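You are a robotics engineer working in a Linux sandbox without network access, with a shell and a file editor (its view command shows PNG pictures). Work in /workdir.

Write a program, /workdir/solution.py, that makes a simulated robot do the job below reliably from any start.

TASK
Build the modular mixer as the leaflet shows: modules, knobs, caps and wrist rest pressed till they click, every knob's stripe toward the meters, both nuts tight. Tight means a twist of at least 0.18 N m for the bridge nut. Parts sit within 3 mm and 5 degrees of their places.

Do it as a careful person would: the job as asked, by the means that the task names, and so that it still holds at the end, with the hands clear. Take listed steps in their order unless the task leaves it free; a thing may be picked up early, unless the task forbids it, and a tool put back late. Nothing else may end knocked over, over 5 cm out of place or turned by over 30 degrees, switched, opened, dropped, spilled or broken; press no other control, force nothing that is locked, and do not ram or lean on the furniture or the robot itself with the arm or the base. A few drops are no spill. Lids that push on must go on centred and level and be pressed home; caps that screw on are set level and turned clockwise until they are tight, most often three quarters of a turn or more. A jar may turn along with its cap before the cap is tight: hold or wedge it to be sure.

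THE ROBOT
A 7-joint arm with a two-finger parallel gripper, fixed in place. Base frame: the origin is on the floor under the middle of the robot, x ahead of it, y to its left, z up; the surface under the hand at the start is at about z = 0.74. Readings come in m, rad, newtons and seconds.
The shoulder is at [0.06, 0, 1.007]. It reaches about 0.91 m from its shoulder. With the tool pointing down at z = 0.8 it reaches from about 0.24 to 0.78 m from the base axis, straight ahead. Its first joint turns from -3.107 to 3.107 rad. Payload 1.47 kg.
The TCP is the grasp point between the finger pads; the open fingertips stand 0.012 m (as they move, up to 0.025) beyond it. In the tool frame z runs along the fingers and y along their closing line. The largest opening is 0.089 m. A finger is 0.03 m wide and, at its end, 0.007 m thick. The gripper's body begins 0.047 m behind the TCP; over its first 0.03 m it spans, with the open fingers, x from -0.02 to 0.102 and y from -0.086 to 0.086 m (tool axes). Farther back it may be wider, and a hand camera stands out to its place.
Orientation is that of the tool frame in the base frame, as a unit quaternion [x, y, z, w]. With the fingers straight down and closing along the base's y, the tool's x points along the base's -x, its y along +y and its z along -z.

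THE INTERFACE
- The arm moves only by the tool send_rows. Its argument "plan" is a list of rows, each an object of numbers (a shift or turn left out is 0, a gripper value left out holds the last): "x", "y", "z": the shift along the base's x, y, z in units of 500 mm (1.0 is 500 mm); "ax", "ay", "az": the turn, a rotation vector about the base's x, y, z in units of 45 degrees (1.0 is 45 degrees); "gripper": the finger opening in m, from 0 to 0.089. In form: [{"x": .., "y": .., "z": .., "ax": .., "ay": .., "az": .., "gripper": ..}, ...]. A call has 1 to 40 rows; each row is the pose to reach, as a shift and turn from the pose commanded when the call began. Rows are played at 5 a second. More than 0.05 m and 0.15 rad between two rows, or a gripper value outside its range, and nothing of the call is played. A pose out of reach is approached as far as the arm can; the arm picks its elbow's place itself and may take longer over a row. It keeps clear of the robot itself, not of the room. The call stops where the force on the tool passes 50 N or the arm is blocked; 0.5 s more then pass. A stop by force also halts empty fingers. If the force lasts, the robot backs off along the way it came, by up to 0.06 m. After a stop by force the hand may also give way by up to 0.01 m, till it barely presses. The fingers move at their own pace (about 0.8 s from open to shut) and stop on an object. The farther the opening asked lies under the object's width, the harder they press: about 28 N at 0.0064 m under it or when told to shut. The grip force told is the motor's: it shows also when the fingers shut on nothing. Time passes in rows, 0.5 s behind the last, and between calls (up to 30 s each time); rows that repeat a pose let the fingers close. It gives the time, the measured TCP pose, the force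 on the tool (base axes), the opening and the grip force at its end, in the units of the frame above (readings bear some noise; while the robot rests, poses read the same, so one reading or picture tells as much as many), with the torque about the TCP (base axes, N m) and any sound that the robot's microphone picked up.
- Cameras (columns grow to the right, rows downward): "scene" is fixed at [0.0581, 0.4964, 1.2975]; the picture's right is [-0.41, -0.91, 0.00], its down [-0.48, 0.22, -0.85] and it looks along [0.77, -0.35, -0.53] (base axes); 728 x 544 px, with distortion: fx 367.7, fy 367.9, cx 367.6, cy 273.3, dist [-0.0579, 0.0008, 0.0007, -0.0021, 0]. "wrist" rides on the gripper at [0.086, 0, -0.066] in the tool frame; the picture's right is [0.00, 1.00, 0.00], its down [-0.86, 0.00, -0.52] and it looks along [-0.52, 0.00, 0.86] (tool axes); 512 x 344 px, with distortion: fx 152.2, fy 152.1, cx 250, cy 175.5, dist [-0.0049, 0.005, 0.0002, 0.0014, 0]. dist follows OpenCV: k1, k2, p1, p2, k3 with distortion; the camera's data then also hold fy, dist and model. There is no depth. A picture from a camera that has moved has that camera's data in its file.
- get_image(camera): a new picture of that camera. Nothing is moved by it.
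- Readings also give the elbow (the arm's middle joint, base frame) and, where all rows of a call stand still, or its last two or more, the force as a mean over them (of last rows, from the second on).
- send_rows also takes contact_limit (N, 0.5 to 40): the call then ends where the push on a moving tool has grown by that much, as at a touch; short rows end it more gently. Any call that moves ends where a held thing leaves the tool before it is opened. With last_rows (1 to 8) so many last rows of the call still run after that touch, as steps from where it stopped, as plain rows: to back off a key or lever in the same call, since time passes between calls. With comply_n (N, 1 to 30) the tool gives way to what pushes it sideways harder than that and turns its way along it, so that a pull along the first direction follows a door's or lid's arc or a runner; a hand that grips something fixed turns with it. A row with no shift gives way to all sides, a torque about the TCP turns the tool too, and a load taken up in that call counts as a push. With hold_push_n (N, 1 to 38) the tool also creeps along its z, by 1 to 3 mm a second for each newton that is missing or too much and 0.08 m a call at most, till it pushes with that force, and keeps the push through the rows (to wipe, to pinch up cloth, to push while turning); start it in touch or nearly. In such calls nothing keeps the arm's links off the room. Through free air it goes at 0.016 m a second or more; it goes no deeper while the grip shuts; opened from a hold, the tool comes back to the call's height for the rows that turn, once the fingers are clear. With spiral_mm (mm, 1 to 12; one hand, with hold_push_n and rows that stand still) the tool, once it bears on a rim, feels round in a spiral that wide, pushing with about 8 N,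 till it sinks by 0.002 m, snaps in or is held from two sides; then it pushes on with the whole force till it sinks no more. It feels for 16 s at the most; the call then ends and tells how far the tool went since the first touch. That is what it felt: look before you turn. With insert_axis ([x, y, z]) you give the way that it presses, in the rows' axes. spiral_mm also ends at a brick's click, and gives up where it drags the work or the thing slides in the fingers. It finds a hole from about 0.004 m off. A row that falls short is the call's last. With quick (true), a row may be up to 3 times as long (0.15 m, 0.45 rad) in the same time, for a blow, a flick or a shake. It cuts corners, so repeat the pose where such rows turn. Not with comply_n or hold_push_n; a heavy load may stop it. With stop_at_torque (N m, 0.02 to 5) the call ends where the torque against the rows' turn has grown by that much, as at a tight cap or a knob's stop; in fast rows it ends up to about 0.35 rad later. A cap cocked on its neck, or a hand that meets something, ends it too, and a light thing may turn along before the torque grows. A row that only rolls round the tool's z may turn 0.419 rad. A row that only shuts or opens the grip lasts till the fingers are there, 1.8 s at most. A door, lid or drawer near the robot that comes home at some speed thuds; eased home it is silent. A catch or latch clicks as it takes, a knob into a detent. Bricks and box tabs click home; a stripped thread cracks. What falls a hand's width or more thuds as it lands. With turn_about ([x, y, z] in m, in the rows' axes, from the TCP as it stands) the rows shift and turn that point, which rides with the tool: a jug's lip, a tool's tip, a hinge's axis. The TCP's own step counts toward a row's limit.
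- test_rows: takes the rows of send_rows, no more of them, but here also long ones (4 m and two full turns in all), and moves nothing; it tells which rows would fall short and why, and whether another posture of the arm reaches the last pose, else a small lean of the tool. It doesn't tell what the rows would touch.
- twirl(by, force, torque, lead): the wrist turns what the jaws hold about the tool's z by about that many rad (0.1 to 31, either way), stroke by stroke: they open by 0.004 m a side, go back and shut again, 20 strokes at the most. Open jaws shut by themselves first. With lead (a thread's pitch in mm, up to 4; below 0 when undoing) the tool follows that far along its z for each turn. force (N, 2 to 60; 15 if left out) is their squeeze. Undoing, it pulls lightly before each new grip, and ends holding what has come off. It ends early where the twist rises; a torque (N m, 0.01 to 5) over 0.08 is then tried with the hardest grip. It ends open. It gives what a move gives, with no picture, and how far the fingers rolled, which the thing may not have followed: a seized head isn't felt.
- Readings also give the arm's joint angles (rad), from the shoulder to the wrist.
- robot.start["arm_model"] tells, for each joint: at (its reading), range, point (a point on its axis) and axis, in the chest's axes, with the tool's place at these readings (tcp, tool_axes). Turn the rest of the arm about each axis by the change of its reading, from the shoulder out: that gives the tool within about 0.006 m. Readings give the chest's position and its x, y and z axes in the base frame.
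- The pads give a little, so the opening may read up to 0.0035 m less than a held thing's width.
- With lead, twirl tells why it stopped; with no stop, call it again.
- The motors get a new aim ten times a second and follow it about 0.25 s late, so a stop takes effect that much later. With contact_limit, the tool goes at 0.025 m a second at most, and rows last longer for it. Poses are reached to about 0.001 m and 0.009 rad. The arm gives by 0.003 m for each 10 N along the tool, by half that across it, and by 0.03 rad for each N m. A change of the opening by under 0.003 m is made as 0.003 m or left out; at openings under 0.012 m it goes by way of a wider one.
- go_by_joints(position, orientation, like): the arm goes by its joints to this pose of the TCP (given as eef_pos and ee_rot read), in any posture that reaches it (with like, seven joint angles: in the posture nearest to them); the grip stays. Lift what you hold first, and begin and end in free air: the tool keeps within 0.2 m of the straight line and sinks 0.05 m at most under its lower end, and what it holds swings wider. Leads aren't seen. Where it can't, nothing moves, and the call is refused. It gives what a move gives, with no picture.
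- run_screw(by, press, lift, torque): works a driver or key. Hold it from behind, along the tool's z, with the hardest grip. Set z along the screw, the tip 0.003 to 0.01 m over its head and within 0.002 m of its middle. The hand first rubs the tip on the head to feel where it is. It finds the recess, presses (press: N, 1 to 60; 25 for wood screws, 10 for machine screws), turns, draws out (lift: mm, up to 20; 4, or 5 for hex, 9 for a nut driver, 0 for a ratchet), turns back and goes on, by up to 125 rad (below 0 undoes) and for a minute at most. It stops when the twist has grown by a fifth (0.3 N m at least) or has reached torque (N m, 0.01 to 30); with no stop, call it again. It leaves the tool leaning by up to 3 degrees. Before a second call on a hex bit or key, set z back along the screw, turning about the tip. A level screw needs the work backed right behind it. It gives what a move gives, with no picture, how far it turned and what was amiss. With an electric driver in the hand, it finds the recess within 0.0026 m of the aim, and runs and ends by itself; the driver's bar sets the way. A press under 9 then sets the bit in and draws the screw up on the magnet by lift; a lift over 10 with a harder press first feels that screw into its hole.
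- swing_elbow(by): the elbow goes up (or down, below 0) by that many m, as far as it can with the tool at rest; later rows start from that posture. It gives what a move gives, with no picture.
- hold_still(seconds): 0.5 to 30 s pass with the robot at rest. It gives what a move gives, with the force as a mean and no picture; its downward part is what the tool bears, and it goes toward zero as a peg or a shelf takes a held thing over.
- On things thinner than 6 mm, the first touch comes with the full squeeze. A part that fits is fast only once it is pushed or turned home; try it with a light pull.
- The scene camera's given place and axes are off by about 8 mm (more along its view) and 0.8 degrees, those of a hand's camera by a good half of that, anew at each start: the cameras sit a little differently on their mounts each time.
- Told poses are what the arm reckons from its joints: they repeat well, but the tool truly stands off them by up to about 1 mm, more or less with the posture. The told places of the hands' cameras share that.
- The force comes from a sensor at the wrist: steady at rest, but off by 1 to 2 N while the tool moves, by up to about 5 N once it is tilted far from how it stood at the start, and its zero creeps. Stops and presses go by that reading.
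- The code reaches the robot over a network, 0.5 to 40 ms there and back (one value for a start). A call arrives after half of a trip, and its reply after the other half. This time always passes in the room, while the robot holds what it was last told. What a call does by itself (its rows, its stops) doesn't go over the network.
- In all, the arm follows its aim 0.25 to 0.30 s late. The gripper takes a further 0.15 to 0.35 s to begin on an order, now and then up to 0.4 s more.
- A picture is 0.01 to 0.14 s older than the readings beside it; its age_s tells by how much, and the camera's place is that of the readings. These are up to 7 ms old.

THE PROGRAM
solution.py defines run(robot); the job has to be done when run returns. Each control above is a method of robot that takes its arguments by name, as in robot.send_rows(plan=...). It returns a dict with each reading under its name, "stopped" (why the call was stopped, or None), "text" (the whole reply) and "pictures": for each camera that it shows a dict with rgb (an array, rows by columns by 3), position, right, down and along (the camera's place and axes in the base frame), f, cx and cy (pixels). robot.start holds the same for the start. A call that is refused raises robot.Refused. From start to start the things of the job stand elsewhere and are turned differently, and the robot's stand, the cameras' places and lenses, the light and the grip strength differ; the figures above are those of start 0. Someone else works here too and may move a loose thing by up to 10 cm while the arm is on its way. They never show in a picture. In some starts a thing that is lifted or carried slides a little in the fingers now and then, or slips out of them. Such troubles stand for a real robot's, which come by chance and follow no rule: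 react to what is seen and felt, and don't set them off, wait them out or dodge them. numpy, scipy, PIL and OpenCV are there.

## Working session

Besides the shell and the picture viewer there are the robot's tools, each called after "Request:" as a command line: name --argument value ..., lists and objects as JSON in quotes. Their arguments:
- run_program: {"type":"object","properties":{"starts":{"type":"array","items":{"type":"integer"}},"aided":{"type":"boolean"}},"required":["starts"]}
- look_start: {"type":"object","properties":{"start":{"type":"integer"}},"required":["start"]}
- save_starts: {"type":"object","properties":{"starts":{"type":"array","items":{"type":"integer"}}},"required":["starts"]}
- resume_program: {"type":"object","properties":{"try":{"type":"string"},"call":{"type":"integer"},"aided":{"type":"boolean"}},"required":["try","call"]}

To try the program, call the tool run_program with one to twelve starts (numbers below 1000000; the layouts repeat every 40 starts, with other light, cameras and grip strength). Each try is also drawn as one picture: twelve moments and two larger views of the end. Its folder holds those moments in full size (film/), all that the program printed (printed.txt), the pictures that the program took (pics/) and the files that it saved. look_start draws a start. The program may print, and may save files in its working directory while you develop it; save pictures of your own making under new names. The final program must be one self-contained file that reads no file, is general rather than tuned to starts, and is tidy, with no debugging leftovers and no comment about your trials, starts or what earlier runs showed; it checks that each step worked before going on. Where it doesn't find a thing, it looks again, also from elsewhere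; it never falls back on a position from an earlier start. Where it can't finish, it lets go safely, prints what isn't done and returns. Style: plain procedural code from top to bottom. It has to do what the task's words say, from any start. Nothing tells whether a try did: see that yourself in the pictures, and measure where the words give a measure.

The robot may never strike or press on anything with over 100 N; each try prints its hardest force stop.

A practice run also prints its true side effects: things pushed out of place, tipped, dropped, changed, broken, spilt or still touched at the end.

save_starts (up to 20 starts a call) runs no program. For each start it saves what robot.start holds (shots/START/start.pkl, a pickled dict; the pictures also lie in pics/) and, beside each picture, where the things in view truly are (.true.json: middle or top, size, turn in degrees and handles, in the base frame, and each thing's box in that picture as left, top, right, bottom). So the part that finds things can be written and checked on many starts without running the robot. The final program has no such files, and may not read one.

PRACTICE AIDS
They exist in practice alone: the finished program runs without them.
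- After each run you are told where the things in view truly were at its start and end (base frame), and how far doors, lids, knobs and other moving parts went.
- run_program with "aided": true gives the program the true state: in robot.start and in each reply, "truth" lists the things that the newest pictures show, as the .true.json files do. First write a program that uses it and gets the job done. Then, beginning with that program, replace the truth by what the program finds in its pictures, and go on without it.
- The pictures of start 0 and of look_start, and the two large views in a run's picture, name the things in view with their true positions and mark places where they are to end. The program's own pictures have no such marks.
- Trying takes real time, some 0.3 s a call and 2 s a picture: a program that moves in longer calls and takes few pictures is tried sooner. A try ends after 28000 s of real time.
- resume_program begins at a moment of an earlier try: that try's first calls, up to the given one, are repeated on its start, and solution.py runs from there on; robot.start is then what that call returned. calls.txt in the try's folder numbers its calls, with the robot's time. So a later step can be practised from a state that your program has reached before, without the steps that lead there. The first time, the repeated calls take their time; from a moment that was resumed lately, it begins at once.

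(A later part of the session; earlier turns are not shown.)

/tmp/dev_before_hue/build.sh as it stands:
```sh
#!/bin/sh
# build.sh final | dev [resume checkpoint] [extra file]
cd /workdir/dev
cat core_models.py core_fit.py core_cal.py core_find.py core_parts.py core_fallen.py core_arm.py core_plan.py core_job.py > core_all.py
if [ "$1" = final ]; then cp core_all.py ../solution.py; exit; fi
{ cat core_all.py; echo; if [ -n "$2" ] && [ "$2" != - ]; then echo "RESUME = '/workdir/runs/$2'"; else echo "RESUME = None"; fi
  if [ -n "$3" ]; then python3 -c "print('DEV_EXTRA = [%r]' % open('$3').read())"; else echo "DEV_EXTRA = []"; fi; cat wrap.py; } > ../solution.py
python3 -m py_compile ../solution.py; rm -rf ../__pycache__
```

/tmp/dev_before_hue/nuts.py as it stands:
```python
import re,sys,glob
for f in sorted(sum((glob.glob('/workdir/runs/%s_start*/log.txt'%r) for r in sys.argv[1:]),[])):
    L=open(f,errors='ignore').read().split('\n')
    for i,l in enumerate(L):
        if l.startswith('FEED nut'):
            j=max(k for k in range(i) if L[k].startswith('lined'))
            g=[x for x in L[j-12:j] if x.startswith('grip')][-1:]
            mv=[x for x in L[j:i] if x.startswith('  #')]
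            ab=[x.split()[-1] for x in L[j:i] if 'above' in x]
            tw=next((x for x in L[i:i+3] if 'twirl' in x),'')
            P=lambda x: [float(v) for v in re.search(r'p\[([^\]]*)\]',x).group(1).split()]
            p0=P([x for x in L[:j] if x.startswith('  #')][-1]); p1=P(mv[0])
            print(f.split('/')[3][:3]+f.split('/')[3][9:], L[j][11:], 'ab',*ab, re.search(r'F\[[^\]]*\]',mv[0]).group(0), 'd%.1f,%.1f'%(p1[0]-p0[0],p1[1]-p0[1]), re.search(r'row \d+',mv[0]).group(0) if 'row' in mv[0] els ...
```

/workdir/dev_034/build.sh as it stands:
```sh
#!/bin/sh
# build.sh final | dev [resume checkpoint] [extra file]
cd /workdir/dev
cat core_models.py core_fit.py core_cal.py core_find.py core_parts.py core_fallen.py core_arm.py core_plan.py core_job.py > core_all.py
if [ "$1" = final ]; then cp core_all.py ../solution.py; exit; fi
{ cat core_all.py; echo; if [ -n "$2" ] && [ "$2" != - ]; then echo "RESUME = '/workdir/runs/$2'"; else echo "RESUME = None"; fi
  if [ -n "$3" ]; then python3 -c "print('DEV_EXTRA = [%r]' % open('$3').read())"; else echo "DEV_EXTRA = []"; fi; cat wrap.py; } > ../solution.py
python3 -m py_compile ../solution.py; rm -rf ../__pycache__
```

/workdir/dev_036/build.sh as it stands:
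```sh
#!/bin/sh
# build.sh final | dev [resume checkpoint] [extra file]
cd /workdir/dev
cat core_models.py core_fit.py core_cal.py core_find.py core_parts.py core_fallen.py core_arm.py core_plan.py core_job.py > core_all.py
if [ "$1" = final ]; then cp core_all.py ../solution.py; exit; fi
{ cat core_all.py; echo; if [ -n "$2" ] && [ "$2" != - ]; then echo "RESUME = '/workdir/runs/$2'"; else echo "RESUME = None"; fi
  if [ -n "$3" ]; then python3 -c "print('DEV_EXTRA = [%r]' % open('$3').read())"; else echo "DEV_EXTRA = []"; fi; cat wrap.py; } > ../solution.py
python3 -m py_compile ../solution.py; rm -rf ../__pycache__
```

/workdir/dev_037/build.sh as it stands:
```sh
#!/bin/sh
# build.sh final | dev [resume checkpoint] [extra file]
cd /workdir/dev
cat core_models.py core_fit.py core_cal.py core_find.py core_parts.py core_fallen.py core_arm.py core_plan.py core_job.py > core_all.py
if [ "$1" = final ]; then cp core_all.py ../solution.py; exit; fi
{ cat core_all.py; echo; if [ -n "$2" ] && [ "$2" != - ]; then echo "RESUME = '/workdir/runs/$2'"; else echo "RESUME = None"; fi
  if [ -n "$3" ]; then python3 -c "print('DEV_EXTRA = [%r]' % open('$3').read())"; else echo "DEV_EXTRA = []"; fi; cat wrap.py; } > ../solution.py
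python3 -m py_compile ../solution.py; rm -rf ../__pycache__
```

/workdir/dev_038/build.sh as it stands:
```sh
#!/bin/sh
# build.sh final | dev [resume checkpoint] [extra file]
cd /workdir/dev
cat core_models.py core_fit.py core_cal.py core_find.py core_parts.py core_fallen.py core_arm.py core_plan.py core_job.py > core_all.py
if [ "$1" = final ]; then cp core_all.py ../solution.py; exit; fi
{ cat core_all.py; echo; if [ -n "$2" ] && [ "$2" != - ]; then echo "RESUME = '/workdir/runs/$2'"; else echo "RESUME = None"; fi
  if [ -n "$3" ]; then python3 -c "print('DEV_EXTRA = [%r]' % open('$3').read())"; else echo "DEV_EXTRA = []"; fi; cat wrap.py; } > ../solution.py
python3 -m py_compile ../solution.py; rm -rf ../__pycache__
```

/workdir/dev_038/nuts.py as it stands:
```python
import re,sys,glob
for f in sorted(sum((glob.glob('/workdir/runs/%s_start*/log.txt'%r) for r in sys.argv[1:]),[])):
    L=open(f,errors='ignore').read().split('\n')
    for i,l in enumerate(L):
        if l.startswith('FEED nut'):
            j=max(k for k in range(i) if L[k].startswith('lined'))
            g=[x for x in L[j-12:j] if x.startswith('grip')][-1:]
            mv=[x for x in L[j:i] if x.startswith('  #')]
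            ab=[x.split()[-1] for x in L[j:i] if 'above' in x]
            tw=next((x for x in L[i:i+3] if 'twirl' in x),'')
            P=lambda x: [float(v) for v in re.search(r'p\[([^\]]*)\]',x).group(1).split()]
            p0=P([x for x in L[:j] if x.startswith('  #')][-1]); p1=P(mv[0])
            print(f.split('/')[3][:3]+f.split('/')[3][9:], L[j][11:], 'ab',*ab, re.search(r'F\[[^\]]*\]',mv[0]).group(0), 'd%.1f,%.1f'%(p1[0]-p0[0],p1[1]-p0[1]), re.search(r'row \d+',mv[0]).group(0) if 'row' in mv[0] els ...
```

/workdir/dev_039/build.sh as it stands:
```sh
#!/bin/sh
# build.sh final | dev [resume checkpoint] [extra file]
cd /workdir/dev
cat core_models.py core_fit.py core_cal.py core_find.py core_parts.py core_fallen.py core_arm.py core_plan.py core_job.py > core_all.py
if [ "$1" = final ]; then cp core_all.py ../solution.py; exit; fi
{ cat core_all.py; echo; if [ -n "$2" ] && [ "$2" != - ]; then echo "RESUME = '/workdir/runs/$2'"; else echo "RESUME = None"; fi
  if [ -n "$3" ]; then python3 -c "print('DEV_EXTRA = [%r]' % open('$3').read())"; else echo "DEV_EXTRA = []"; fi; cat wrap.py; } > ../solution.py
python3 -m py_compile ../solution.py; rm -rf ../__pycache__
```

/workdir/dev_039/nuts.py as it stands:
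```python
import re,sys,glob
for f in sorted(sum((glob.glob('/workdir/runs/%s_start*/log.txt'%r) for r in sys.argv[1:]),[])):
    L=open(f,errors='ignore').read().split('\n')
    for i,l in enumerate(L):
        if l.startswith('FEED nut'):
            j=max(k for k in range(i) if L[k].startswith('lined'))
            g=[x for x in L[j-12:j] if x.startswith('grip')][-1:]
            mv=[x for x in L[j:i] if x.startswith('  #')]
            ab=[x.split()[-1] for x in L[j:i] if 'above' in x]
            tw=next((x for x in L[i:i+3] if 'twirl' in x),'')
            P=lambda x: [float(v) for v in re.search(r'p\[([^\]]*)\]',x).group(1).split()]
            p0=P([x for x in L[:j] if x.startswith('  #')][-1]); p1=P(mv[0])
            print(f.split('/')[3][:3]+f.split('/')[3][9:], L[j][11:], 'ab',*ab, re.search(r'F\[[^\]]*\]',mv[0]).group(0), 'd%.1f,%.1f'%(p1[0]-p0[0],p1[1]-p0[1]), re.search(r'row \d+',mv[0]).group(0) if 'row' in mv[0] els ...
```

```bash
cd /workdir; for d in runs/046_*; do echo $d $(stat -c %y $d/film.png | cut -c12-19) $(stat -c %y $d/calls.txt | cut -c12-19) $(tail -1 $d/log.txt | cut -c1-80); done; export OMP_NUM_THREADS=1; timeout 60 python3 dev/nuts.py 046 | cut -c1-200; timeout 60 python3 dev/odd.py 046 | cut -c1-220 | head -60
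python3 - <<'E'
import cv2,glob,numpy as np
ims=[]
for f in sorted(glob.glob('/workdir/runs/046_*/film.png')):
    im=cv2.imread(f); h,w=im.shape[:2]; print(f,im.shape) if not ims else 0
    ims.append(im)
cv2.imwrite('/workdir/v/one.png',ims[2])
E
```

```text
runs/046_start1019 00:00:00 00:00:00 #540 19 t1522 p[444.4 68.5 1000.9] F[0.1 0.2 -0.6] Tz-0.01 w89.0 g0 j7 0.01 j3
runs/046_start1075 00:00:00 00:00:00 #617 18 t1877 p[332.1 302.6 999.7] F[0.4 0.9 -1.0] Tz0.01 w88.7 g0 j7 -0.15 j3
runs/046_start328 00:00:00 00:00:00 #471 18 t1324 p[439.0 97.5 997.8] F[-0.2 -1.5 0.3] Tz0.08 w88.8 g0 j7 -0.10 j3
runs/046_start329 00:00:00 00:00:00 #529 12 t1437 p[402.6 202.9 998.5] F[-0.2 0.0 0.6] Tz0.00 w88.8 g0 j7 -0.11 j3
runs/046_start330 00:00:00 00:00:00 #515 13 t1409 p[446.7 -57.1 999.7] F[-0.1 0.9 1.3] Tz-0.04 w89.0 g0 j7 0.23 j3
runs/046_start331 00:00:00 00:00:00 #514 14 t1382 p[449.2 27.8 998.5] F[2.0 -0.2 0.0] Tz0.01 w88.7 g0 j7 0.03 j3 -
runs/046_start332 00:00:00 00:00:00 #481 14 t1287 p[446.7 56.8 998.5] F[0.0 -0.4 0.5] Tz0.02 w88.7 g0 j7 0.11 j3 -
runs/046_start333 00:00:00 00:00:00 #482 19 t1281 p[448.3 -37.0 1001.1] F[0.2 -0.2 -0.4] Tz0.00 w88.8 g0 j7 -0.00
runs/046_start334 00:00:00 00:00:00 #501 12 t1430 p[442.5 85.4 997.9] F[1.0 0.8 -1.0] Tz-0.03 w88.8 g0 j7 -0.08 j3
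runs/046_start335 00:00:00 00:00:00 #494 16 t1342 p[437.6 103.3 1000.1] F[-0.9 -0.5 -1.4] Tz0.00 w88.8 g0 j7 0.01
runs/046_start336 00:00:00 00:00:00 #510 12 t1363 p[433.8 122.4 998.8] F[0.2 -0.3 -0.5] Tz0.04 w88.4 g0 j7 -0.09 j
runs/046_start337 00:00:00 00:00:00 #510 16 t1384 p[446.3 -60.6 998.0] F[-0.9 -1.6 -0.4] Tz0.05 w88.7 g0 j7 0.12 j
0461019 (0.2 -0.2 14.1|0.0 0.0 -0.0) ab 6.3 6.3 6.3 F[-0.3 0.5 -0.5] d-0.9,0.3 row 6 g -0.1 -0.1 0.3 
0461019 (-0.2 -0.2 13.7|0.1 -0.0 -0.1) ab 6.5 6.5 6.5 F[0.0 0.5 -0.2] d0.3,0.5 row 6 g 0.2 -0.1 0.1 
0461075 (0.0 -0.3 14.2|-0.1 0.1 -0.2) ab 7.1 7.1 7.1 F[0.6 0.2 -0.3] d0.5,0.2 row 6 g 0.6 -0.0 -0.5 
0461075 (0.2 -0.2 14.4|-0.5 -0.3 -0.1) ab 6.9 6.9 6.9 F[0.9 0.3 -0.1] d0.4,-0.6 row 6 g 0.6 -0.0 -0.6 
046328 (-0.2 0.0 13.4|0.2 -0.3 -0.1) ab 7.2 7.2 7.2 F[-0.1 -1.7 0.1] d0.2,-0.1 row 6 g 0.7 -0.4 -0.4 
046328 (0.6 0.6 13.7|0.0 -0.1 -0.4) ab 6.8 6.7 6.7 F[-0.5 -1.4 0.3] d0.1,-0.1 row 6 g 0.7 -0.1 -0.5 
046329 (-0.0 0.2 14.0|-0.2 0.5 0.0) ab 10.1 6.8 6.8 6.9 F[-1.2 -0.1 0.1] d0.2,-0.3 row 5 g 0.5 -0.1 -0.8 
046329 (0.0 -0.2 12.1|-0.1 -0.1 0.1) ab 6.9 6.9 6.9 F[-0.6 0.3 1.3] d-0.6,0.5 row 5 g 0.1 0.1 -0.2 
046330 (0.2 0.0 13.6|0.0 0.1 -0.1) ab 6.4 6.4 6.4 F[-0.8 0.8 2.1] d-0.5,-0.3 row 6 g -0.0 0.2 0.1 
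046330 (0.1 0.0 12.6|0.2 -0.2 0.1) ab 10.0 6.5 6.6 6.6 F[-1.5 0.3 1.6] d0.4,-0.2 row 4 g -0.0 0.1 -0.6 
046331 (0.1 -0.4 14.5|-0.2 -0.2 -0.2) ab 6.9 6.9 6.9 F[1.3 0.2 0.6] d-0.1,0.4 row 6 g 0.8 -0.2 -0.6 
046331 (-0.2 0.1 13.9|-0.0 -0.0 -0.1) ab 7.0 7.0 7.0 F[2.0 -0.5 -0.4] d0.2,-0.5 row 6 g 1.0 -0.3 -0.6 
046332 (0.1 0.3 14.3|0.0 0.0 -0.0) ab 6.5 6.5 6.5 F[-0.5 -0.2 0.6] d-0.2,-0.2 row 6 g 0.2 -0.1 -0.3 
046332 (-0.5 0.4 13.7|-0.1 -0.1 0.1) ab 6.4 6.3 6.3 F[-0.4 -0.1 0.5] d0.2,0.7 row 6 g 0.2 -0.3 -0.3 
046333 (0.1 0.2 13.7|-0.0 0.0 -0.1) ab 7.3 7.3 7.3 F[0.4 -0.6 0.0] d0.2,-0.2 row 5 g 0.6 -0.3 -0.3 
046333 (-0.1 -0.2 13.2|-0.3 0.3 -0.2) ab 8.1 6.6 6.6 F[0.0 -0.9 -1.3] d0.1,-0.7 row 5 g -0.4 -0.0 -0.4 
046334 (-0.2 -0.3 14.3|-0.4 -0.2 -0.0) ab 7.6 7.5 7.5 F[0.8 0.2 0.1] d0.4,0.8 row 6 g 1.0 0.1 -0.6 
046334 (0.3 0.6 13.7|-0.0 0.5 -0.2) ab 11.0 6.8 6.8 6.8 F[2.0 0.7 -0.3] d0.9,0.0 row 5 g 0.5 0.2 -0.3 
046335 (0.7 0.8 14.1|-0.1 0.1 0.0) ab 7.0 7.0 7.0 F[0.3 0.2 0.0] d-0.7,-0.4 row 6 g 0.5 -0.3 -0.7 
046335 (0.2 0.9 13.8|0.4 -0.1 -0.1) ab 7.1 7.1 7.1 F[-0.4 0.1 -0.7] d0.4,0.3 row 5 g 0.4 -0.3 -0.5 
046336 (-0.3 0.6 14.1|-0.0 0.0 -0.1) ab 9.4 6.3 6.3 6.3 F[-0.2 -1.0 -1.1] d-0.2,-0.1 row 4 g -0.4 -0.1 -0.1 
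046336 (0.1 -0.2 12.5|-0.0 -0.1 -0.1) ab 9.4 5.3 5.3 5.3 F[-0.5 -0.7 -0.9] d-0.2,0.0 row 4 g 0.0 0.0 0.0 
046337 (-1.2 0.2 13.4|0.0 -0.0 -0.0) ab 6.3 6.3 6.3 F[-1.2 -0.6 0.2] d0.4,0.6 row 6 g 0.1 -0.2 -0.4 
046337 (0.1 0.4 14.4|-0.2 0.1 0.2) ab 11.1 11.1 6.8 6.8 6.8 F[-1.6 -0.9 0.3] d0.2,-0.4 row 4 g 0.3 -0.0 -0.3 
019 540 Lmod@135(confirm) Scap@390 Sres@483
075 617 Lmod@130(confirm) Skno@274 stop@502[ the held thing left t] Lres@503(still_h) lined@505
328 471 Skno@145 Scap@304
329 529 Scap@347 Lcap@352(confirm)
330 515 stop@116[: the held thing left ] Lmod@117(still_h) lined@119 stop@450[ the held thing left t] Lnut@451(still_h) lined@453
331 514 Scap@336 stop@478[: the held thing left ] Lnut@479(still_h) lined@481
332 481
333 482
334 501 Skno@152 Scap@310 Sres@426
335 494 Scap@369
336 510 Smod@133 Skno@193 Lkno@203(still_h)
337 510 Skno@169 Scap@329 Snut@498
/workdir/runs/046_start1019/film.png (1000, 1280, 3)
```

View /workdir/v/one.png

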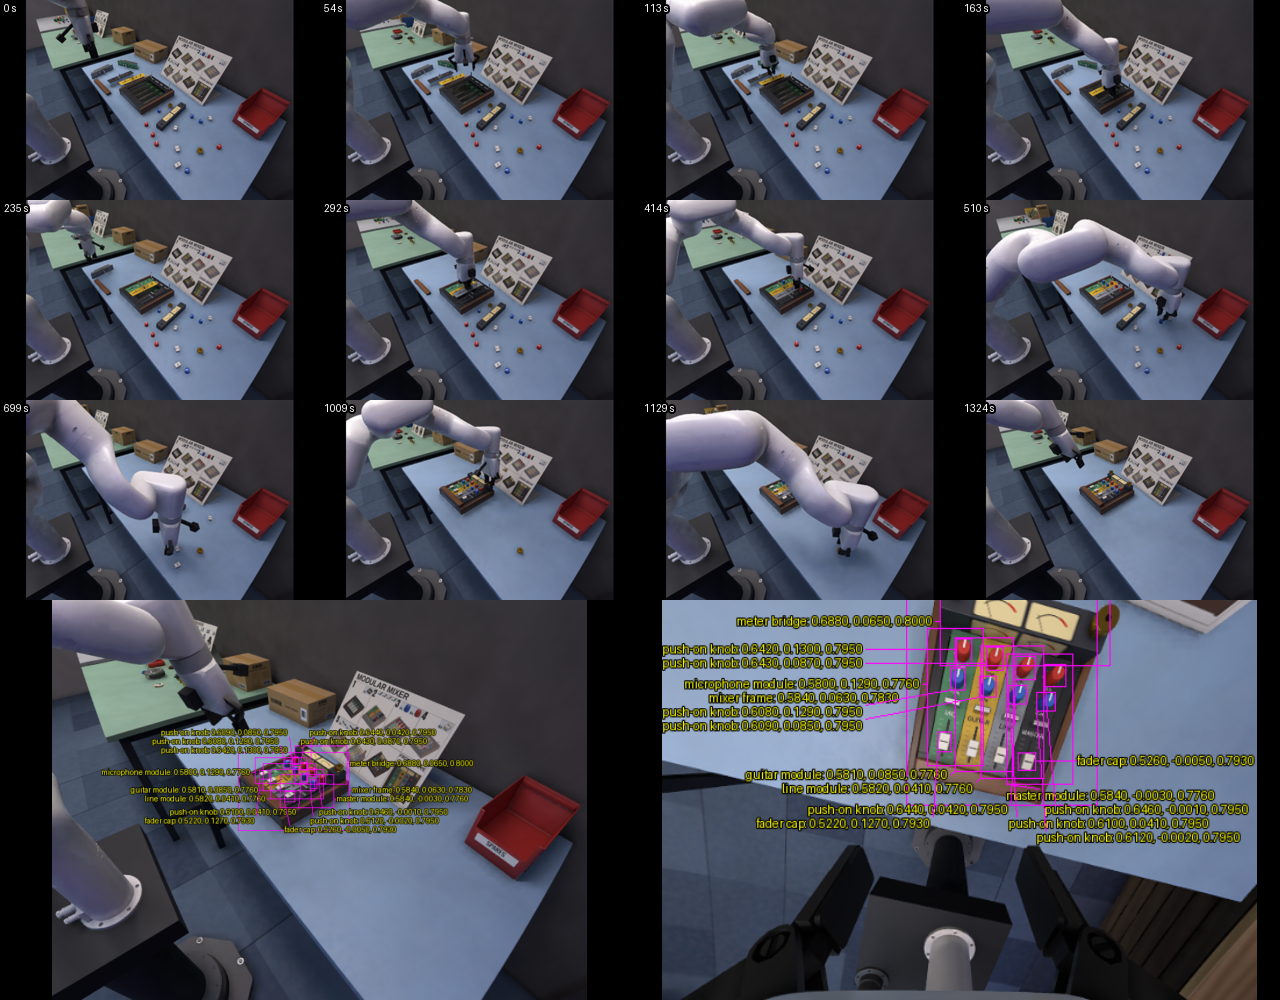

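```bash
cd /workdir/dev; sed -n 175,510p core_job.py; grep -n -i 'debug\|trial run\|start [0-9]\|DEV\|open(' core_all.py | head
```

```text
        put(thing, max(either_end, key=merit)["pose"])
    if not confirm(thing, shots, 0.012 if propped(thing) else 0.008):
        return False
    thing.pop("last seen", None)
    if kind == "module":
        names = [name for name in BAYS if all(t["colour"] != name for t in things if "seat" in t)]
        thing["colour"] = module_name(thing, shots, names) if upright(thing) else None
    return True


def see_grip(thing, shot):
    """Measure how a part sits in the fingers: to one side of where it was taken, or else slid down between them."""
    centre, small, fits_found = MODELS[thing["kind"]]["middle"], thing["kind"] in SMALL, []
    as_taken = shifted(thing["grip"], thing["taken"] - apply(thing["grip"], centre))
    for start, spans, freedom in ((as_taken, {0: 0.003}, (0.003, 0.002, 0.0007)),
                                  (thing["grip"], {2: 0.009}, (0.0007, 0.002, 0.003))):
        thing["grip"] = start
        search(thing, [shot], spans | {1: 0.0025} | ({} if small else {4: 0.06}))
        match = refine(thing, [shot], (*freedom, 0.02, 0.015 if small else 0.05, 0.02))
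        off = apply(thing["grip"], centre) - thing["taken"]
        sideways = 150 * (abs(off[0]) - 0.0015) if small else 40 * (abs(off[0]) - 0.002)
        doubt = max(sideways, 0) + 40 * max(-off[2] - 0.002, 0) + 0.06 * (2 in spans)
        fits_found.append((match - doubt, thing["grip"]))
    match, thing["grip"] = max(fits_found, key=lambda f: f[0])
    if thing["kind"] == "knob":
        angle, plain = stripe(thing, [shot])
        if plain > 0.15:
            thing["grip"] = thing["grip"] @ pose(turn=UP * believed(angle))
    return match


# ---------------------------------------------------------------- handling

def still_held(thing):
    """Whether the part is still between the fingers; if it isn't, the hand opens and the part counts as lost."""
    if "grip" not in thing:
        return False
    thing["pose"] = state["tool"] @ thing["grip"]
    if state["reply"]["finger_force"] > 10 and thing["width"] - 0.005 < state["width"] < thing["widest"]:
        return True
    del thing["grip"]
    lose(thing)
    set_grip(max(thing["width"], state["width"]) + 0.008)
    move(shifted(state["aim"], UP * 0.05))
    return False


def pick(thing, plan):
    """Look once more from just above, then go down and pinch the part. Returns whether it is held."""
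    opening, tool = plan["opening"], thing["pose"] @ plan["reach"]
    wide = min(opening + 0.035, WIDE)
    if lift_for(tool, hand_skin(wide), state["tall"]) > 0.035:
        wide = opening
    if travel(over(tool, wide, 0.035), wide):
        state["balked"].append(tool)
        return False
    if not confirm(thing, [look()], 0.004) or missing():
        return False
    exact, relief = thing["pose"] @ plan["reach"], ground(without=thing)
    if lift_for(exact, hand_skin(opening), relief) < 0.0005:
        tool = exact
    elif np.linalg.norm((exact - tool)[:3, 3]) > 0.002 or lift_for(tool, hand_skin(opening), relief) > 0.0005:
        state["balked"].append(tool)
        return False
    start = over(tool, opening, 0.015)
    move(shifted(tool, UP * max(state["aim"][2, 3] - tool[2, 3], 0.015)), opening)
    way_down = tool[:3, 3] - start[:3, 3]
    stopped = settle(start, 0.001) or move(shifted(state["aim"], way_down), step=0.005, contact_limit=6)
    if stopped and state["tool"][2, 3] - tool[2, 3] > 0.003:
        state["balked"].append(tool)
        move(start)
        return False
    set_grip(0.0)
    short = apply(inverse(state["tool"]), exact[:3, 3]) * (1, 0, 1)
    thing.update(grip=shifted(plan["grip"], short), width=plan["width"], widest=plan["widest"], origin=thing["pose"])
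    thing["taken"] = apply(thing["grip"], MODELS[thing["kind"]]["middle"])
    return still_held(thing)


def let_go(thing):
    """Open the fingers a little and draw back along them."""
    thing["pose"] = state["tool"] @ thing.pop("grip")
    set_grip(state["width"] + 0.009)
    back = state["aim"] if abs(state["aim"][2, 1]) < 0.3 else state["aim"] @ pose((0, 0, -0.025))
    play(straight(state["aim"], back, 0.006) + straight(back, shifted(back, UP * 0.04), 0.015))


def put_down(thing, landing, side):
    """Carry the held part to this pose on the table and let go of it there; it will come to rest on that side."""
    tool = landing @ inverse(thing["grip"])
    tool = shifted(tool, UP * max(-0.004, 0.001 - lowest(tool, hand_skin(state["width"] + 0.009))))
    travel(shifted(tool, UP * 0.02))
    if still_held(thing):
        move(tool, step=0.002, contact_limit=3)
    if still_held(thing):
        let_go(thing)
        put(thing, laid(thing["kind"], thing["pose"], side))


def put_aside(thing):
    """Put the held part down on the nearest free place, or else where it came from."""
    side = underside(thing["pose"])
    put_down(thing, next(landings(thing, dict(thing, lean=side)), thing["origin"]), side)


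def above_seat(thing, seat):
    return (state["tool"] @ thing["grip"] - things[0]["pose"] @ seat)[2, 3]


def see_frame(shot):
    """Fit the frame anew in this picture. Returns whether it is where it was; if not, it is looked for."""
    frame = things[0]
    before = middle(frame)
    if fit_lying(frame, [shot], 0.005, 0.02) > 0.4:
        return np.linalg.norm(middle(frame) - before) < 0.003
    lose(frame)
    recover()
    if frame["pose"] is None:
        raise RuntimeError("the frame isn't found")
    del frame["last seen"]
    return False


def line_up(thing, seat):
    """Bring the held part just above its seat, measuring both in one picture. Returns whether it is there."""
    frame, clear = things[0], FITTING[thing["kind"]][0]
    for _ in range(4):
        hover = shifted(frame["pose"] @ seat, UP * (clear + 0.008)) @ inverse(thing["grip"])
        if np.linalg.norm(hover[:3, 3] - state["aim"][:3, 3]) > 0.02:
            travel(hover)
        else:
            move(hover, step=0.01)
        if not still_held(thing):
            return False
        shot = look()
        if not see_frame(shot):
            continue
        match = see_grip(thing, shot)
        tool = frame["pose"] @ seat @ inverse(thing["grip"])
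        if match < 0.3 or not reachable(tool) or lift_for(tool, hand_skin(state["width"] + 0.004), ground()) > 0.002:
            return False
        if np.linalg.norm(turn_between(tool, hover)) < 0.1 and np.linalg.norm((tool - hover)[:2, 3]) < 0.004:
            return not settle(shifted(tool, UP * clear), 0.0004) and still_held(thing)
    return False


def push(force, aside=0.0, **more):
    play([shifted(state["aim"], aside)] * 6, hold_push_n=force, insert_axis=[0, 0, -1], **more)


def clicked():
    return "snap" in state["heard"]


def feed_in(thing, seat):
    """Lower the held part into its seat, feeling for the way in if it stands on a rim, and push it as the fingers can.
    One that is down without a click may be off its middle: it is eased to each side and pushed again.
    Returns whether it went in; a part that is wedged on the way has not, nor has a nut that meets no thread."""
    clear, inside, forces = FITTING[thing["kind"]][:3]
    move(shifted(state["aim"], -UP * (clear + 0.002)), step=0.002, contact_limit=3)
    before, spirals, goal = np.inf, 0, 0.002 if thing["kind"] in ("bridge", "nut") else inside
    while still_held(thing) and above_seat(thing, seat) > goal and not clicked():
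        stuck, before = before - above_seat(thing, seat) < 0.0015, above_seat(thing, seat)
        if stuck and (spirals == 2 or before < inside):
            break
        push(8, **({"spiral_mm": 3 + spirals} if stuck else {}))
        spirals += stuck
    for force in forces:
        if not clicked() and still_held(thing) and above_seat(thing, seat) < inside:
            push(force)
    for way in circle(4) if forces else ():
        if not clicked() and still_held(thing) and above_seat(thing, seat) < 0.003:
            push(3, flat(0, 0, heading(state["aim"][:3, 3]))[:3, :3] @ way * -0.002)
            push(forces[-1])
    if thing["kind"] == "nut":
        return "grip" in thing and 0.003 < above_seat(thing, seat) < inside
    return clicked() or "grip" in thing and above_seat(thing, seat) < (0.005 if forces else inside)


def tamp(thing, seat, along=0.0):
    """Press on a part in its seat with the shut fingertips, harder and harder till it clicks.
    Returns how far it then stands above its seat."""
    top = np.array([along, -0.003 * (thing["kind"] == "module"), 2 * MODELS[thing["kind"]]["half"][2]])
    tool = pose(apply(things[0]["pose"] @ seat, top) + UP * fingertip(0), state["aim"][:3, :3])
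    height = max(state["aim"][2, 3] - tool[2, 3], FITTING[thing["kind"]][1] + 0.006)
    move(pose(np.r_[state["aim"][:2, 3], tool[2, 3] + height], tool[:3, :3]))
    move(shifted(tool, UP * height), 0.0)
    move(shifted(tool, -UP * 0.002), step=0.004, contact_limit=3)
    for force in FITTING[thing["kind"]][3]:
        if not clicked():
            push(force)
    left = state["tool"][2, 3] - tool[2, 3]
    thing["pose"] = shifted(things[0]["pose"] @ seat, UP * left)
    move(shifted(state["aim"], UP * 0.03))
    return left


def press_home(thing, seat):
    """Let go of a part in its seat and press it home from above, unless it has clicked. Returns whether it is home."""
    if "grip" in thing:
        let_go(thing)
    for along in (0, 0.055, -0.055) if thing["kind"] in ("bridge", "rest") else (0,):
        if clicked() or tamp(thing, seat, along) < 0.002 and thing["kind"] == "bridge":
            return True
    return clicked()


def tighten(nut, seat):
    """Screw down the nut that the fingers hold on its stud. Returns whether it came down and tight."""
    nut["pose"], reason = state["tool"] @ nut.pop("grip"), None
    for _ in range(6):
        reason = take_reading(state["robot"].twirl(by=20, force=15, torque=0.28, lead=1.0))["stopped"]
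        state["aim"] = state["tool"]
        if reason:
            break
    move(shifted(state["aim"], UP * 0.03))
    left = tamp(nut, seat)
    if left > 0.003 or left > -0.003 and not any(word in (reason or "") for word in ("torque", "too hard")):
        raise RuntimeError("a nut doesn't come down tight")
    return left > -0.003


def mount(thing, seat):
    """Put the held part on its seat, or else put it aside."""
    for _ in range(3):
        state["heard"] = ""
        if not line_up(thing, seat):
            break
        if feed_in(thing, seat):
            if tighten(thing, seat) if thing["kind"] == "nut" else press_home(thing, seat):
                thing["seat"], thing["pose"] = seat, things[0]["pose"] @ seat
            return
        if "grip" not in thing:
            return
        rise_by = FITTING[thing["kind"]][0] + 0.01 - above_seat(thing, seat)
        if move(shifted(state["tool"], UP * rise_by), step=0.004, contact_limit=14) and still_held(thing):
            let_go(thing)
            lose(thing)
            return
    if still_held(thing):
        put_aside(thing)


def stripe_error(knob, shots):
    """How far a mounted knob is turned off its place."""
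    place, knob["pose"] = knob["pose"], None
    trial = fitted("knob", place, shots, 0.001, 0)
    knob["pose"] = place
    return wrap(heading(trial["pose"][:, 0]) - heading(place[:, 0]))


def check_stripes():
    """Look at each module's knobs from close above. A knob that has clicked is fast: one that is off is only noted."""
    for x in BAYS.values():
        pair = [t for t in things if t["kind"] == "knob" and abs(t["seat"][0, 3] - x * MM) < MM]
        point = np.mean([middle(t) for t in pair], 0) + UP * 0.009
        shots = [view(point, 0.035, spin, 0.07) for spin in (-1.5, 1.5)]
        if all(see_frame(shot) for shot in shots):
            for knob in pair:
                knob["askew"] = abs(stripe_error(knob, shots)) > np.radians(5)


# ---------------------------------------------------------------- the job

def advance(thing):
    """Take one part one step on: mount it, turn it over, or move it or its neighbour so that the hand gets at it."""
    thing["tries"] += 1
    if abs(state["reply"]["joint angles"][2]) > 0.7:
        unwind(withdraw())
    if not inspect(thing) or missing():
        return
    plan = plan_next(thing)
    if not plan:
        thing, plan = plan_clearing(thing)
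    state["heard"] = ""
    if not plan or not pick(thing, plan):
        return
    under = [s for s in free_seats(thing) if np.abs(things[0]["pose"] @ s - thing["pose"])[:3, 3].max() < 0.004]
    if under and clicked():
        let_go(thing)
        thing["seat"], thing["pose"] = under[0], things[0]["pose"] @ under[0]
    elif "seat" in plan:
        mount(thing, plan["seat"])
    else:
        put_down(thing, plan["landing"], plan["side"])


def effort(thing):
    """A guess at how hard it is to mount this part next; one that lies on the frame or on another part comes first."""
    direct, way = plan_mounting(thing, ground()), np.linalg.norm(middle(thing) - middle(things[0]))
    return 0.3 * thing["tries"] + (not direct) + 0.5 * (not upright(thing)) + way - 2.5 * propped(thing)


def build():
    first_look()
    for kind in ("module", "knob", "cap", "bridge", "rest", "nut"):
        for thing in things:
            thing["tries"] *= thing["kind"] != kind
        while left := [t for t in things if t["kind"] == kind and "seat" not in t]:
            if max(t["tries"] for t in left + things[:1]) >= PATIENCE:
                raise RuntimeError("a %s can't be found or mounted" % kind)
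            if missing():
                recover()
            else:
                advance(min(left + [t for t in loose() if propped(t)], key=effort))
        if kind == "knob":
            check_stripes()


def finish():
    """Put down what is held, take the hand away and say how things stand."""
    if held() and still_held(held()):
        put_aside(held())
    withdraw()
    left = [" ".join(filter(None, (t["colour"], t["kind"]))) for t in things[1:] if "seat" not in t or t.get("askew")]
    print("Not in place: " + ", ".join(left) if left else "The mixer is built.")


def run(robot):
    state.clear()
    state.update(robot=robot, bias=np.zeros(3), mount=np.eye(4), tall=np.zeros(GRID, np.float32),
                 heard="", misled=[], balked=[], knocks=0)
    things[:] = [{"kind": kind, "colour": None if kind in ("frame", "module") else colour, "pose": None, "tries": 0}
                 for kind, colour, _ in [("frame", None, None)] + SEATS]
    take_reading(robot.start)
    state["aim"], state["azimuth"] = state["tool"], heading(state["tool"][:3, 3])
    try:
        unwind(state["azimuth"])
        build()
    except Exception as reason:
        print("Stopped:", reason)
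    finish()
```

```bash
cd /workdir; for f in dev/core_*.py; do cmp -s $f dev_046/$(basename $f) || echo differs $f; done; sh dev/build.sh final; cp solution.py final_046.py; python3 -c "import ast;ast.parse(open('solution.py').read())"; wc -l solution.py; head -30 solution.py; grep -n 'print(\|open(\|import \|#' solution.py | grep -v '# -----' | cut -c1-170
```

```text
2086 solution.py
"""Builds the modular mixer in the leaflet's order: modules, knobs, caps, meter bridge, wrist rest, nuts.

The hand's camera surveys the table, and an edge model of each part is fitted to its pictures. Each part is then looked
at closely, turned upright if need be, picked, measured again in the fingers and pushed home till its click is heard.
A part that has moved or has left the fingers is looked for anew. Lengths are in m unless a note says mm.
"""
from contextlib import suppress
from itertools import islice, product

import cv2
import numpy as np
from scipy import ndimage
from scipy.spatial.transform import Rotation

MM = 0.001
UP = np.array([0.0, 0.0, 1.0])
TABLE = 0.74
DECK = 0.0447  # the frame's top over the table
PATIENCE = 20  # steps that may be spent on one part

# For each module: where its bay is, in mm right of the frame's middle; its plate's redness, greenness and brightness.
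BAYS = {"mic": -66, "guitar": -22, "line": 22, "master": 66}
PLATES = {"mic": (0.1, 0.38, -0.37), "guitar": (1.35, 0.35, -0.15),
          "line": (0.17, -0.02, -0.2), "master": (0.22, -0.03, -0.87)}

state = {}  # the robot, its last readings and what is known of the table
things = []  # the frame, then the parts; one that is held has a "grip", one that is mounted a "seat"


# ---------------------------------------------------------------- poses
7:from contextlib import suppress
8:from itertools import islice, product
10:import cv2
11:import numpy as np
12:from scipy import ndimage
13:from scipy.spatial.transform import Rotation
18:DECK = 0.0447  # the frame's top over the table
19:PATIENCE = 20  # steps that may be spent on one part
21:# For each module: where its bay is, in mm right of the frame's middle; its plate's redness, greenness and brightness.
26:state = {}  # the robot, its last readings and what is known of the table
27:things = []  # the frame, then the parts; one that is held has a "grip", one that is mounted a "seat"
243:# The sides that each kind can lie on, upright first, as its own direction that then points down.
248:# Where the leaflet puts each part, in the frame's axes: x to the right, y toward the meters.
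255:# For each kind: the height over its seat at which it is clear of it, the height under which it has found its way in,
256:# the pushes to try with it in the fingers, and those to try with the fingertips on top of it, till it clicks.
468:    # Near the camera's white, most of an edge's contrast is clipped away.
771:    # A slim patch with the table all round it is only a part that isn't known yet.
796:# The long parts from above: height, length and width in mm, the sides that may then be down, how many places to try.
955:        # A nut's hub shows only faintly, so one that lies upside down passes for upright unless the fits are far apart.
1428:# How far off level, in degrees, each kind may be let go and still settle on the side meant.
2070:    print("Not in place: " + ", ".join(left) if left else "The mixer is built.")
2085:        print("Stopped:", reason)
```

Request:
run_program --starts '[338,339,340,341,342,343]'

```text
start 338: the program ran to its end; ended at 1472 s after 549 calls; force stops 0; side effects: none; picture: runs/047_start338/film.png
truly, at the start (base frame, m): mixer frame middle [0.538, 0.098, 0.783], turned -91.0 degrees; meter bridge middle [0.667, -0.145, 0.755], turned -69.0 degrees; microphone module middle [0.633, 0.57, 0.761], turned -167.0 degrees; guitar module middle [0.563, 0.267, 0.768], turned -88.0 degrees; line module middle [0.512, 0.589, 0.761], turned 165.0 degrees; master module middle [0.541, 0.356, 0.768], turned -85.0 degrees; push-on knob middle [0.391, -0.228, 0.749], turned -55.0 degrees; push-on knob middle [0.43, -0.14, 0.749], turned 103.0 degrees; push-on knob middle [0.426, -0.417, 0.749], turned -58.0 degrees; push-on knob middle [0.353, 0.058, 0.749], turned 61.0 degrees; push-on knob middle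 [0.464, -0.269, 0.749], turned 91.0 degrees; push-on knob middle [0.443, -0.33, 0.749], turned -57.0 degrees; push-on knob middle [0.557, -0.179, 0.749], turned -129.0 degrees; push-on knob middle [0.352, -0.101, 0.749], turned -90.0 degrees; fader cap middle [0.598, -0.377, 0.748], turned -63.0 degrees; fader cap middle [0.463, -0.066, 0.748], turned -71.0 degrees
truly, at the end (base frame, m): mixer frame middle [0.538, 0.098, 0.783], turned -91.0 degrees; meter bridge middle [0.641, 0.095, 0.8], turned -91.0 degrees; microphone module middle [0.537, 0.164, 0.776], turned -91.0 degrees; guitar module middle [0.536, 0.12, 0.776], turned -91.0 degrees; line module middle [0.535, 0.076, 0.776], turned -91.0 degrees; master module middle [0.533, 0.032, 0.776], turned -91.0 degrees; push-on knob middle [0.597, 0.075, 0.795], turned -92.0 degrees; push-on knob middle [0.599, 0.163, 0.795], turned -90.0 degrees; push-on knob middle [0.598, 0.119, 0.795], turned -92.0 degrees; push-on knob middle [0.595, 0.031, 0.795], turned -91.0 degrees; push-on knob middle [0.564, 0.12, 0.795], turned -90.0 degrees; push-on knob middle [0.563, 0.076, 0.795], turned -92.0 degrees; push-on knob middle [0.565, 0.164, 0.795], turned -90.0 degrees; push-on knob middle [0.561, 0.032, 0.795], turned -92.0 degrees; fader cap middle [0.478, 0.121, 0.793], turned -91.0 degrees; fader cap middle [0.477, 0.077, 0.793], turned -91.0 degrees
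The mixer is built.

start 339: the program ran to its end; ended at 1497 s after 543 calls; force stops 0; side effects: none; picture: runs/047_start339/film.png
truly, at the start (base frame, m): mixer frame middle [0.628, -0.006, 0.783], turned 6.0 degrees; meter bridge middle [0.597, -0.264, 0.755], turned -93.0 degrees; microphone module middle [0.622, 0.341, 0.761], turned -89.0 degrees; guitar module middle [0.616, 0.199, 0.761], turned 90.0 degrees; line module middle [0.58, 0.526, 0.761], turned -60.0 degrees; master module middle [0.604, 0.263, 0.768], turned -89.0 degrees; push-on knob middle [0.674, -0.271, 0.749], turned -3.0 degrees; push-on knob middle [0.57, -0.411, 0.749], turned 164.0 degrees; push-on knob middle [0.504, -0.349, 0.749], turned 116.0 degrees; push-on knob middle [0.456, -0.107, 0.749], turned 30.0 degrees; push-on knob middle [0.417, -0.203, 0.749], turned -137.0 degrees; push-on knob middle [0.802, -0.157, 0.749], turned -34.0 degrees; push-on knob middle [0.816, -0.216, 0.749], turned 86.0 degrees; push-on knob middle [0.553, -0.509, 0.749], turned 137.0 degrees; fader cap middle [0.672, -0.38, 0.748], turned 74.0 degrees; fader cap middle [0.459, -0.26, 0.748], turned -23.0 degrees
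truly, at the end (base frame, m): mixer frame middle [0.629, -0.006, 0.783], turned 6.0 degrees; meter bridge middle [0.619, 0.097, 0.8], turned 6.0 degrees; microphone module middle [0.563, -0.015, 0.776], turned 6.0 degrees; guitar module middle [0.607, -0.01, 0.776], turned 6.0 degrees; line module middle [0.651, -0.006, 0.776], turned 6.0 degrees; master module middle [0.694, -0.001, 0.776], turned 6.0 degrees; push-on knob middle [0.644, 0.056, 0.795], turned 5.0 degrees; push-on knob middle [0.557, 0.047, 0.795], turned 5.0 degrees; push-on knob middle [0.601, 0.051, 0.795], turned 5.0 degrees; push-on knob middle [0.688, 0.06, 0.795], turned 6.0 degrees; push-on knob middle [0.692, 0.027, 0.795], turned 5.0 degrees; push-on knob middle [0.604, 0.018, 0.795], turned 5.0 degrees; push-on knob middle [0.56, 0.013, 0.795], turned 6.0 degrees; push-on knob middle [0.648, 0.022, 0.795], turned 5.0 degrees; fader cap middle [0.657, -0.063, 0.793], turned -175.0 degrees; fader cap middle [0.7, -0.059, 0.793], turned 6.0 degrees
The mixer is built.

start 340: the program ran to its end; ended at 1362 s after 493 calls; force stops 0; side effects: none; picture: runs/047_start340/film.png
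truly, at the start (base frame, m): mixer frame middle [0.537, 0.008, 0.783], turned 92.0 degrees; meter bridge middle [0.637, -0.278, 0.755], turned 7.0 degrees; microphone module middle [0.488, 0.343, 0.768], turned -94.0 degrees; guitar module middle [0.499, 0.195, 0.768], turned -87.0 degrees; line module middle [0.612, 0.503, 0.761], turned -24.0 degrees; master module middle [0.495, 0.262, 0.768], turned -88.0 degrees; push-on knob middle [0.309, 0.004, 0.749], turned -128.0 degrees; push-on knob middle [0.566, -0.489, 0.749], turned 115.0 degrees; push-on knob middle [0.314, -0.438, 0.749], turned -5.0 degrees; push-on knob middle [0.482, -0.443, 0.749], turned 42.0 degrees; push-on knob middle [0.487, -0.234, 0.749], turned 49.0 degrees; push-on knob middle [0.491, -0.492, 0.749], turned 10.0 degrees; push-on knob middle [0.549, -0.154, 0.749], turned -89.0 degrees; push-on knob middle [0.468, -0.28, 0.749], turned -46.0 degrees; fader cap middle [0.382, -0.278, 0.748], turned -163.0 degrees; fader cap middle [0.31, -0.289, 0.748], turned 174.0 degrees
truly, at the end (base frame, m): mixer frame middle [0.537, 0.008, 0.783], turned 92.0 degrees; meter bridge middle [0.434, 0.004, 0.8], turned 92.0 degrees; microphone module middle [0.542, -0.058, 0.776], turned 92.0 degrees; guitar module middle [0.54, -0.014, 0.776], turned 92.0 degrees; line module middle [0.538, 0.03, 0.776], turned 92.0 degrees; master module middle [0.537, 0.074, 0.776], turned 92.0 degrees; push-on knob middle [0.48, -0.06, 0.795], turned 94.0 degrees; push-on knob middle [0.478, -0.016, 0.795], turned 92.0 degrees; push-on knob middle [0.476, 0.028, 0.795], turned 93.0 degrees; push-on knob middle [0.475, 0.071, 0.795], turned 92.0 degrees; push-on knob middle [0.51, 0.029, 0.795], turned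 92.0 degrees; push-on knob middle [0.512, -0.015, 0.795], turned 91.0 degrees; push-on knob middle [0.509, 0.073, 0.795], turned 92.0 degrees; push-on knob middle [0.514, -0.059, 0.795], turned 93.0 degrees; fader cap middle [0.595, 0.077, 0.793], turned -88.0 degrees; fader cap middle [0.598, -0.011, 0.793], turned -88.0 degrees
The mixer is built.

start 341: the program ran to its end; ended at 1343 s after 476 calls; force stops 0; side effects: none; picture: runs/047_start341/film.png
truly, at the start (base frame, m): mixer frame middle [0.474, 0.009, 0.783], turned -96.0 degrees; meter bridge middle [0.616, -0.323, 0.755], turned 74.0 degrees; microphone module middle [0.491, 0.338, 0.768], turned -88.0 degrees; guitar module middle [0.484, 0.185, 0.768], turned -86.0 degrees; line module middle [0.542, 0.496, 0.761], turned -127.0 degrees; master module middle [0.485, 0.262, 0.768], turned -93.0 degrees; push-on knob middle [0.381, -0.276, 0.749], turned 105.0 degrees; push-on knob middle [0.295, -0.462, 0.749], turned 78.0 degrees; push-on knob middle [0.423, -0.3, 0.749], turned -104.0 degrees; push-on knob middle [0.32, -0.381, 0.749], turned 161.0 degrees; push-on knob middle [0.291, -0.326, 0.749], turned 102.0 degrees; push-on knob middle [0.698, -0.068, 0.749], turned 137.0 degrees; push-on knob middle [0.437, -0.169, 0.749], turned 111.0 degrees; push-on knob middle [0.526, -0.273, 0.749], turned 86.0 degrees; fader cap middle [0.382, -0.21, 0.748], turned 153.0 degrees; fader cap middle [0.653, -0.461, 0.748], turned 99.0 degrees
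truly, at the end (base frame, m): mixer frame middle [0.475, 0.009, 0.783], turned -96.0 degrees; meter bridge middle [0.577, -0.003, 0.8], turned -97.0 degrees; microphone module middle [0.48, 0.075, 0.776], turned -96.0 degrees; guitar module middle [0.475, 0.031, 0.776], turned -96.0 degrees; line module middle [0.47, -0.013, 0.776], turned -97.0 degrees; master module middle [0.465, -0.057, 0.776], turned -96.0 degrees; push-on knob middle [0.541, 0.068, 0.795], turned -96.0 degrees; push-on knob middle [0.531, -0.02, 0.795], turned -95.0 degrees; push-on knob middle [0.526, -0.063, 0.795], turned -96.0 degrees; push-on knob middle [0.536, 0.024, 0.795], turned -96.0 degrees; push-on knob middle [0.497, -0.016, 0.795], turned -96.0 degrees; push-on knob middle [0.493, -0.06, 0.795], turned -98.0 degrees; push-on knob middle [0.507, 0.071, 0.795], turned -97.0 degrees; push-on knob middle [0.502, 0.028, 0.795], turned -96.0 degrees; fader cap middle [0.417, 0.037, 0.793], turned -95.0 degrees; fader cap middle [0.412, -0.006, 0.793], turned 84.0 degrees
The mixer is built.

start 342: the program ran to its end; ended at 1482 s after 545 calls; force stops 0; side effects: none; picture: runs/047_start342/film.png
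truly, at the start (base frame, m): mixer frame middle [0.574, 0.107, 0.783], turned -99.0 degrees; meter bridge middle [0.707, -0.324, 0.755], turned -92.0 degrees; microphone module middle [0.642, 0.461, 0.761], turned -102.0 degrees; guitar module middle [0.56, 0.291, 0.768], turned -85.0 degrees; line module middle [0.489, 0.616, 0.761], turned -132.0 degrees; master module middle [0.58, 0.37, 0.768], turned -86.0 degrees; push-on knob middle [0.407, -0.326, 0.749], turned 53.0 degrees; push-on knob middle [0.348, -0.282, 0.749], turned 58.0 degrees; push-on knob middle [0.573, -0.166, 0.749], turned 22.0 degrees; push-on knob middle [0.424, -0.419, 0.749], turned 112.0 degrees; push-on knob middle [0.623, -0.113, 0.749], turned -153.0 degrees; push-on knob middle [0.683, -0.105, 0.749], turned -26.0 degrees; push-on knob middle [0.402, -0.199, 0.749], turned 149.0 degrees; push-on knob middle [0.469, -0.229, 0.749], turned 160.0 degrees; fader cap middle [0.411, -0.122, 0.748], turned -135.0 degrees; fader cap middle [0.469, -0.125, 0.748], turned 17.0 degrees
truly, at the end (base frame, m): mixer frame middle [0.575, 0.107, 0.783], turned -99.0 degrees; meter bridge middle [0.677, 0.091, 0.8], turned -99.0 degrees; microphone module middle [0.583, 0.173, 0.776], turned -99.0 degrees; guitar module middle [0.576, 0.13, 0.776], turned -99.0 degrees; line module middle [0.568, 0.086, 0.776], turned -99.0 degrees; master module middle [0.561, 0.043, 0.776], turned -99.0 degrees; push-on knob middle [0.637, 0.12, 0.795], turned -99.0 degrees; push-on knob middle [0.644, 0.163, 0.795], turned -98.0 degrees; push-on knob middle [0.622, 0.033, 0.795], turned -99.0 degrees; push-on knob middle [0.63, 0.076, 0.795], turned -99.0 degrees; push-on knob middle [0.61, 0.169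, 0.795], turned -100.0 degrees; push-on knob middle [0.589, 0.038, 0.795], turned -100.0 degrees; push-on knob middle [0.603, 0.125, 0.795], turned -101.0 degrees; push-on knob middle [0.596, 0.082, 0.795], turned -99.0 degrees; fader cap middle [0.518, 0.139, 0.793], turned -100.0 degrees; fader cap middle [0.511, 0.096, 0.793], turned 82.0 degrees
The mixer is built.

start 343: the program ran to its end; ended at 1328 s after 484 calls; force stops 0; side effects: none; picture: runs/047_start343/film.png
truly, at the start (base frame, m): mixer frame middle [0.428, -0.05, 0.783], turned -90.0 degrees; meter bridge middle [0.531, -0.366, 0.755], turned -89.0 degrees; microphone module middle [0.433, 0.281, 0.768], turned -95.0 degrees; guitar module middle [0.376, 0.13, 0.761], turned 96.0 degrees; line module middle [0.537, 0.447, 0.761], turned 135.0 degrees; master module middle [0.474, 0.211, 0.768], turned -88.0 degrees; push-on knob middle [0.48, -0.439, 0.749], turned 122.0 degrees; push-on knob middle [0.272, -0.188, 0.749], turned -68.0 degrees; push-on knob middle [0.609, -0.212, 0.749], turned 45.0 degrees; push-on knob middle [0.369, -0.465, 0.749], turned -116.0 degrees; push-on knob middle [0.453, -0.334, 0.749], turned 76.0 degrees; push-on knob middle [0.314, -0.22, 0.749], turned 84.0 degrees; push-on knob middle [0.525, -0.226, 0.749], turned -126.0 degrees; push-on knob middle [0.608, -0.123, 0.749], turned -136.0 degrees; fader cap middle [0.391, -0.236, 0.748], turned 178.0 degrees; fader cap middle [0.263, -0.44, 0.748], turned 68.0 degrees
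truly, at the end (base frame, m): mixer frame middle [0.428, -0.05, 0.783], turned -90.0 degrees; meter bridge middle [0.531, -0.05, 0.8], turned -90.0 degrees; microphone module middle [0.425, 0.016, 0.776], turned -90.0 degrees; guitar module middle [0.425, -0.028, 0.776], turned -90.0 degrees; line module middle [0.425, -0.072, 0.776], turned -90.0 degrees; master module middle [0.425, -0.116, 0.776], turned -90.0 degrees; push-on knob middle [0.487, -0.028, 0.795], turned -90.0 degrees; push-on knob middle [0.487, -0.116, 0.795], turned -91.0 degrees; push-on knob middle [0.487, -0.072, 0.795], turned -90.0 degrees; push-on knob middle [0.487, 0.016, 0.795], turned -91.0 degrees; push-on knob middle [0.453, -0.072, 0.795], turned -90.0 degrees; push-on knob middle [0.453, 0.016, 0.795], turned -90.0 degrees; push-on knob middle [0.453, -0.028, 0.795], turned -90.0 degrees; push-on knob middle [0.453, -0.116, 0.795], turned -89.0 degrees; fader cap middle [0.367, 0.016, 0.793], turned -89.0 degrees; fader cap middle [0.367, -0.116, 0.793], turned 90.0 degrees
The mixer is built.
```

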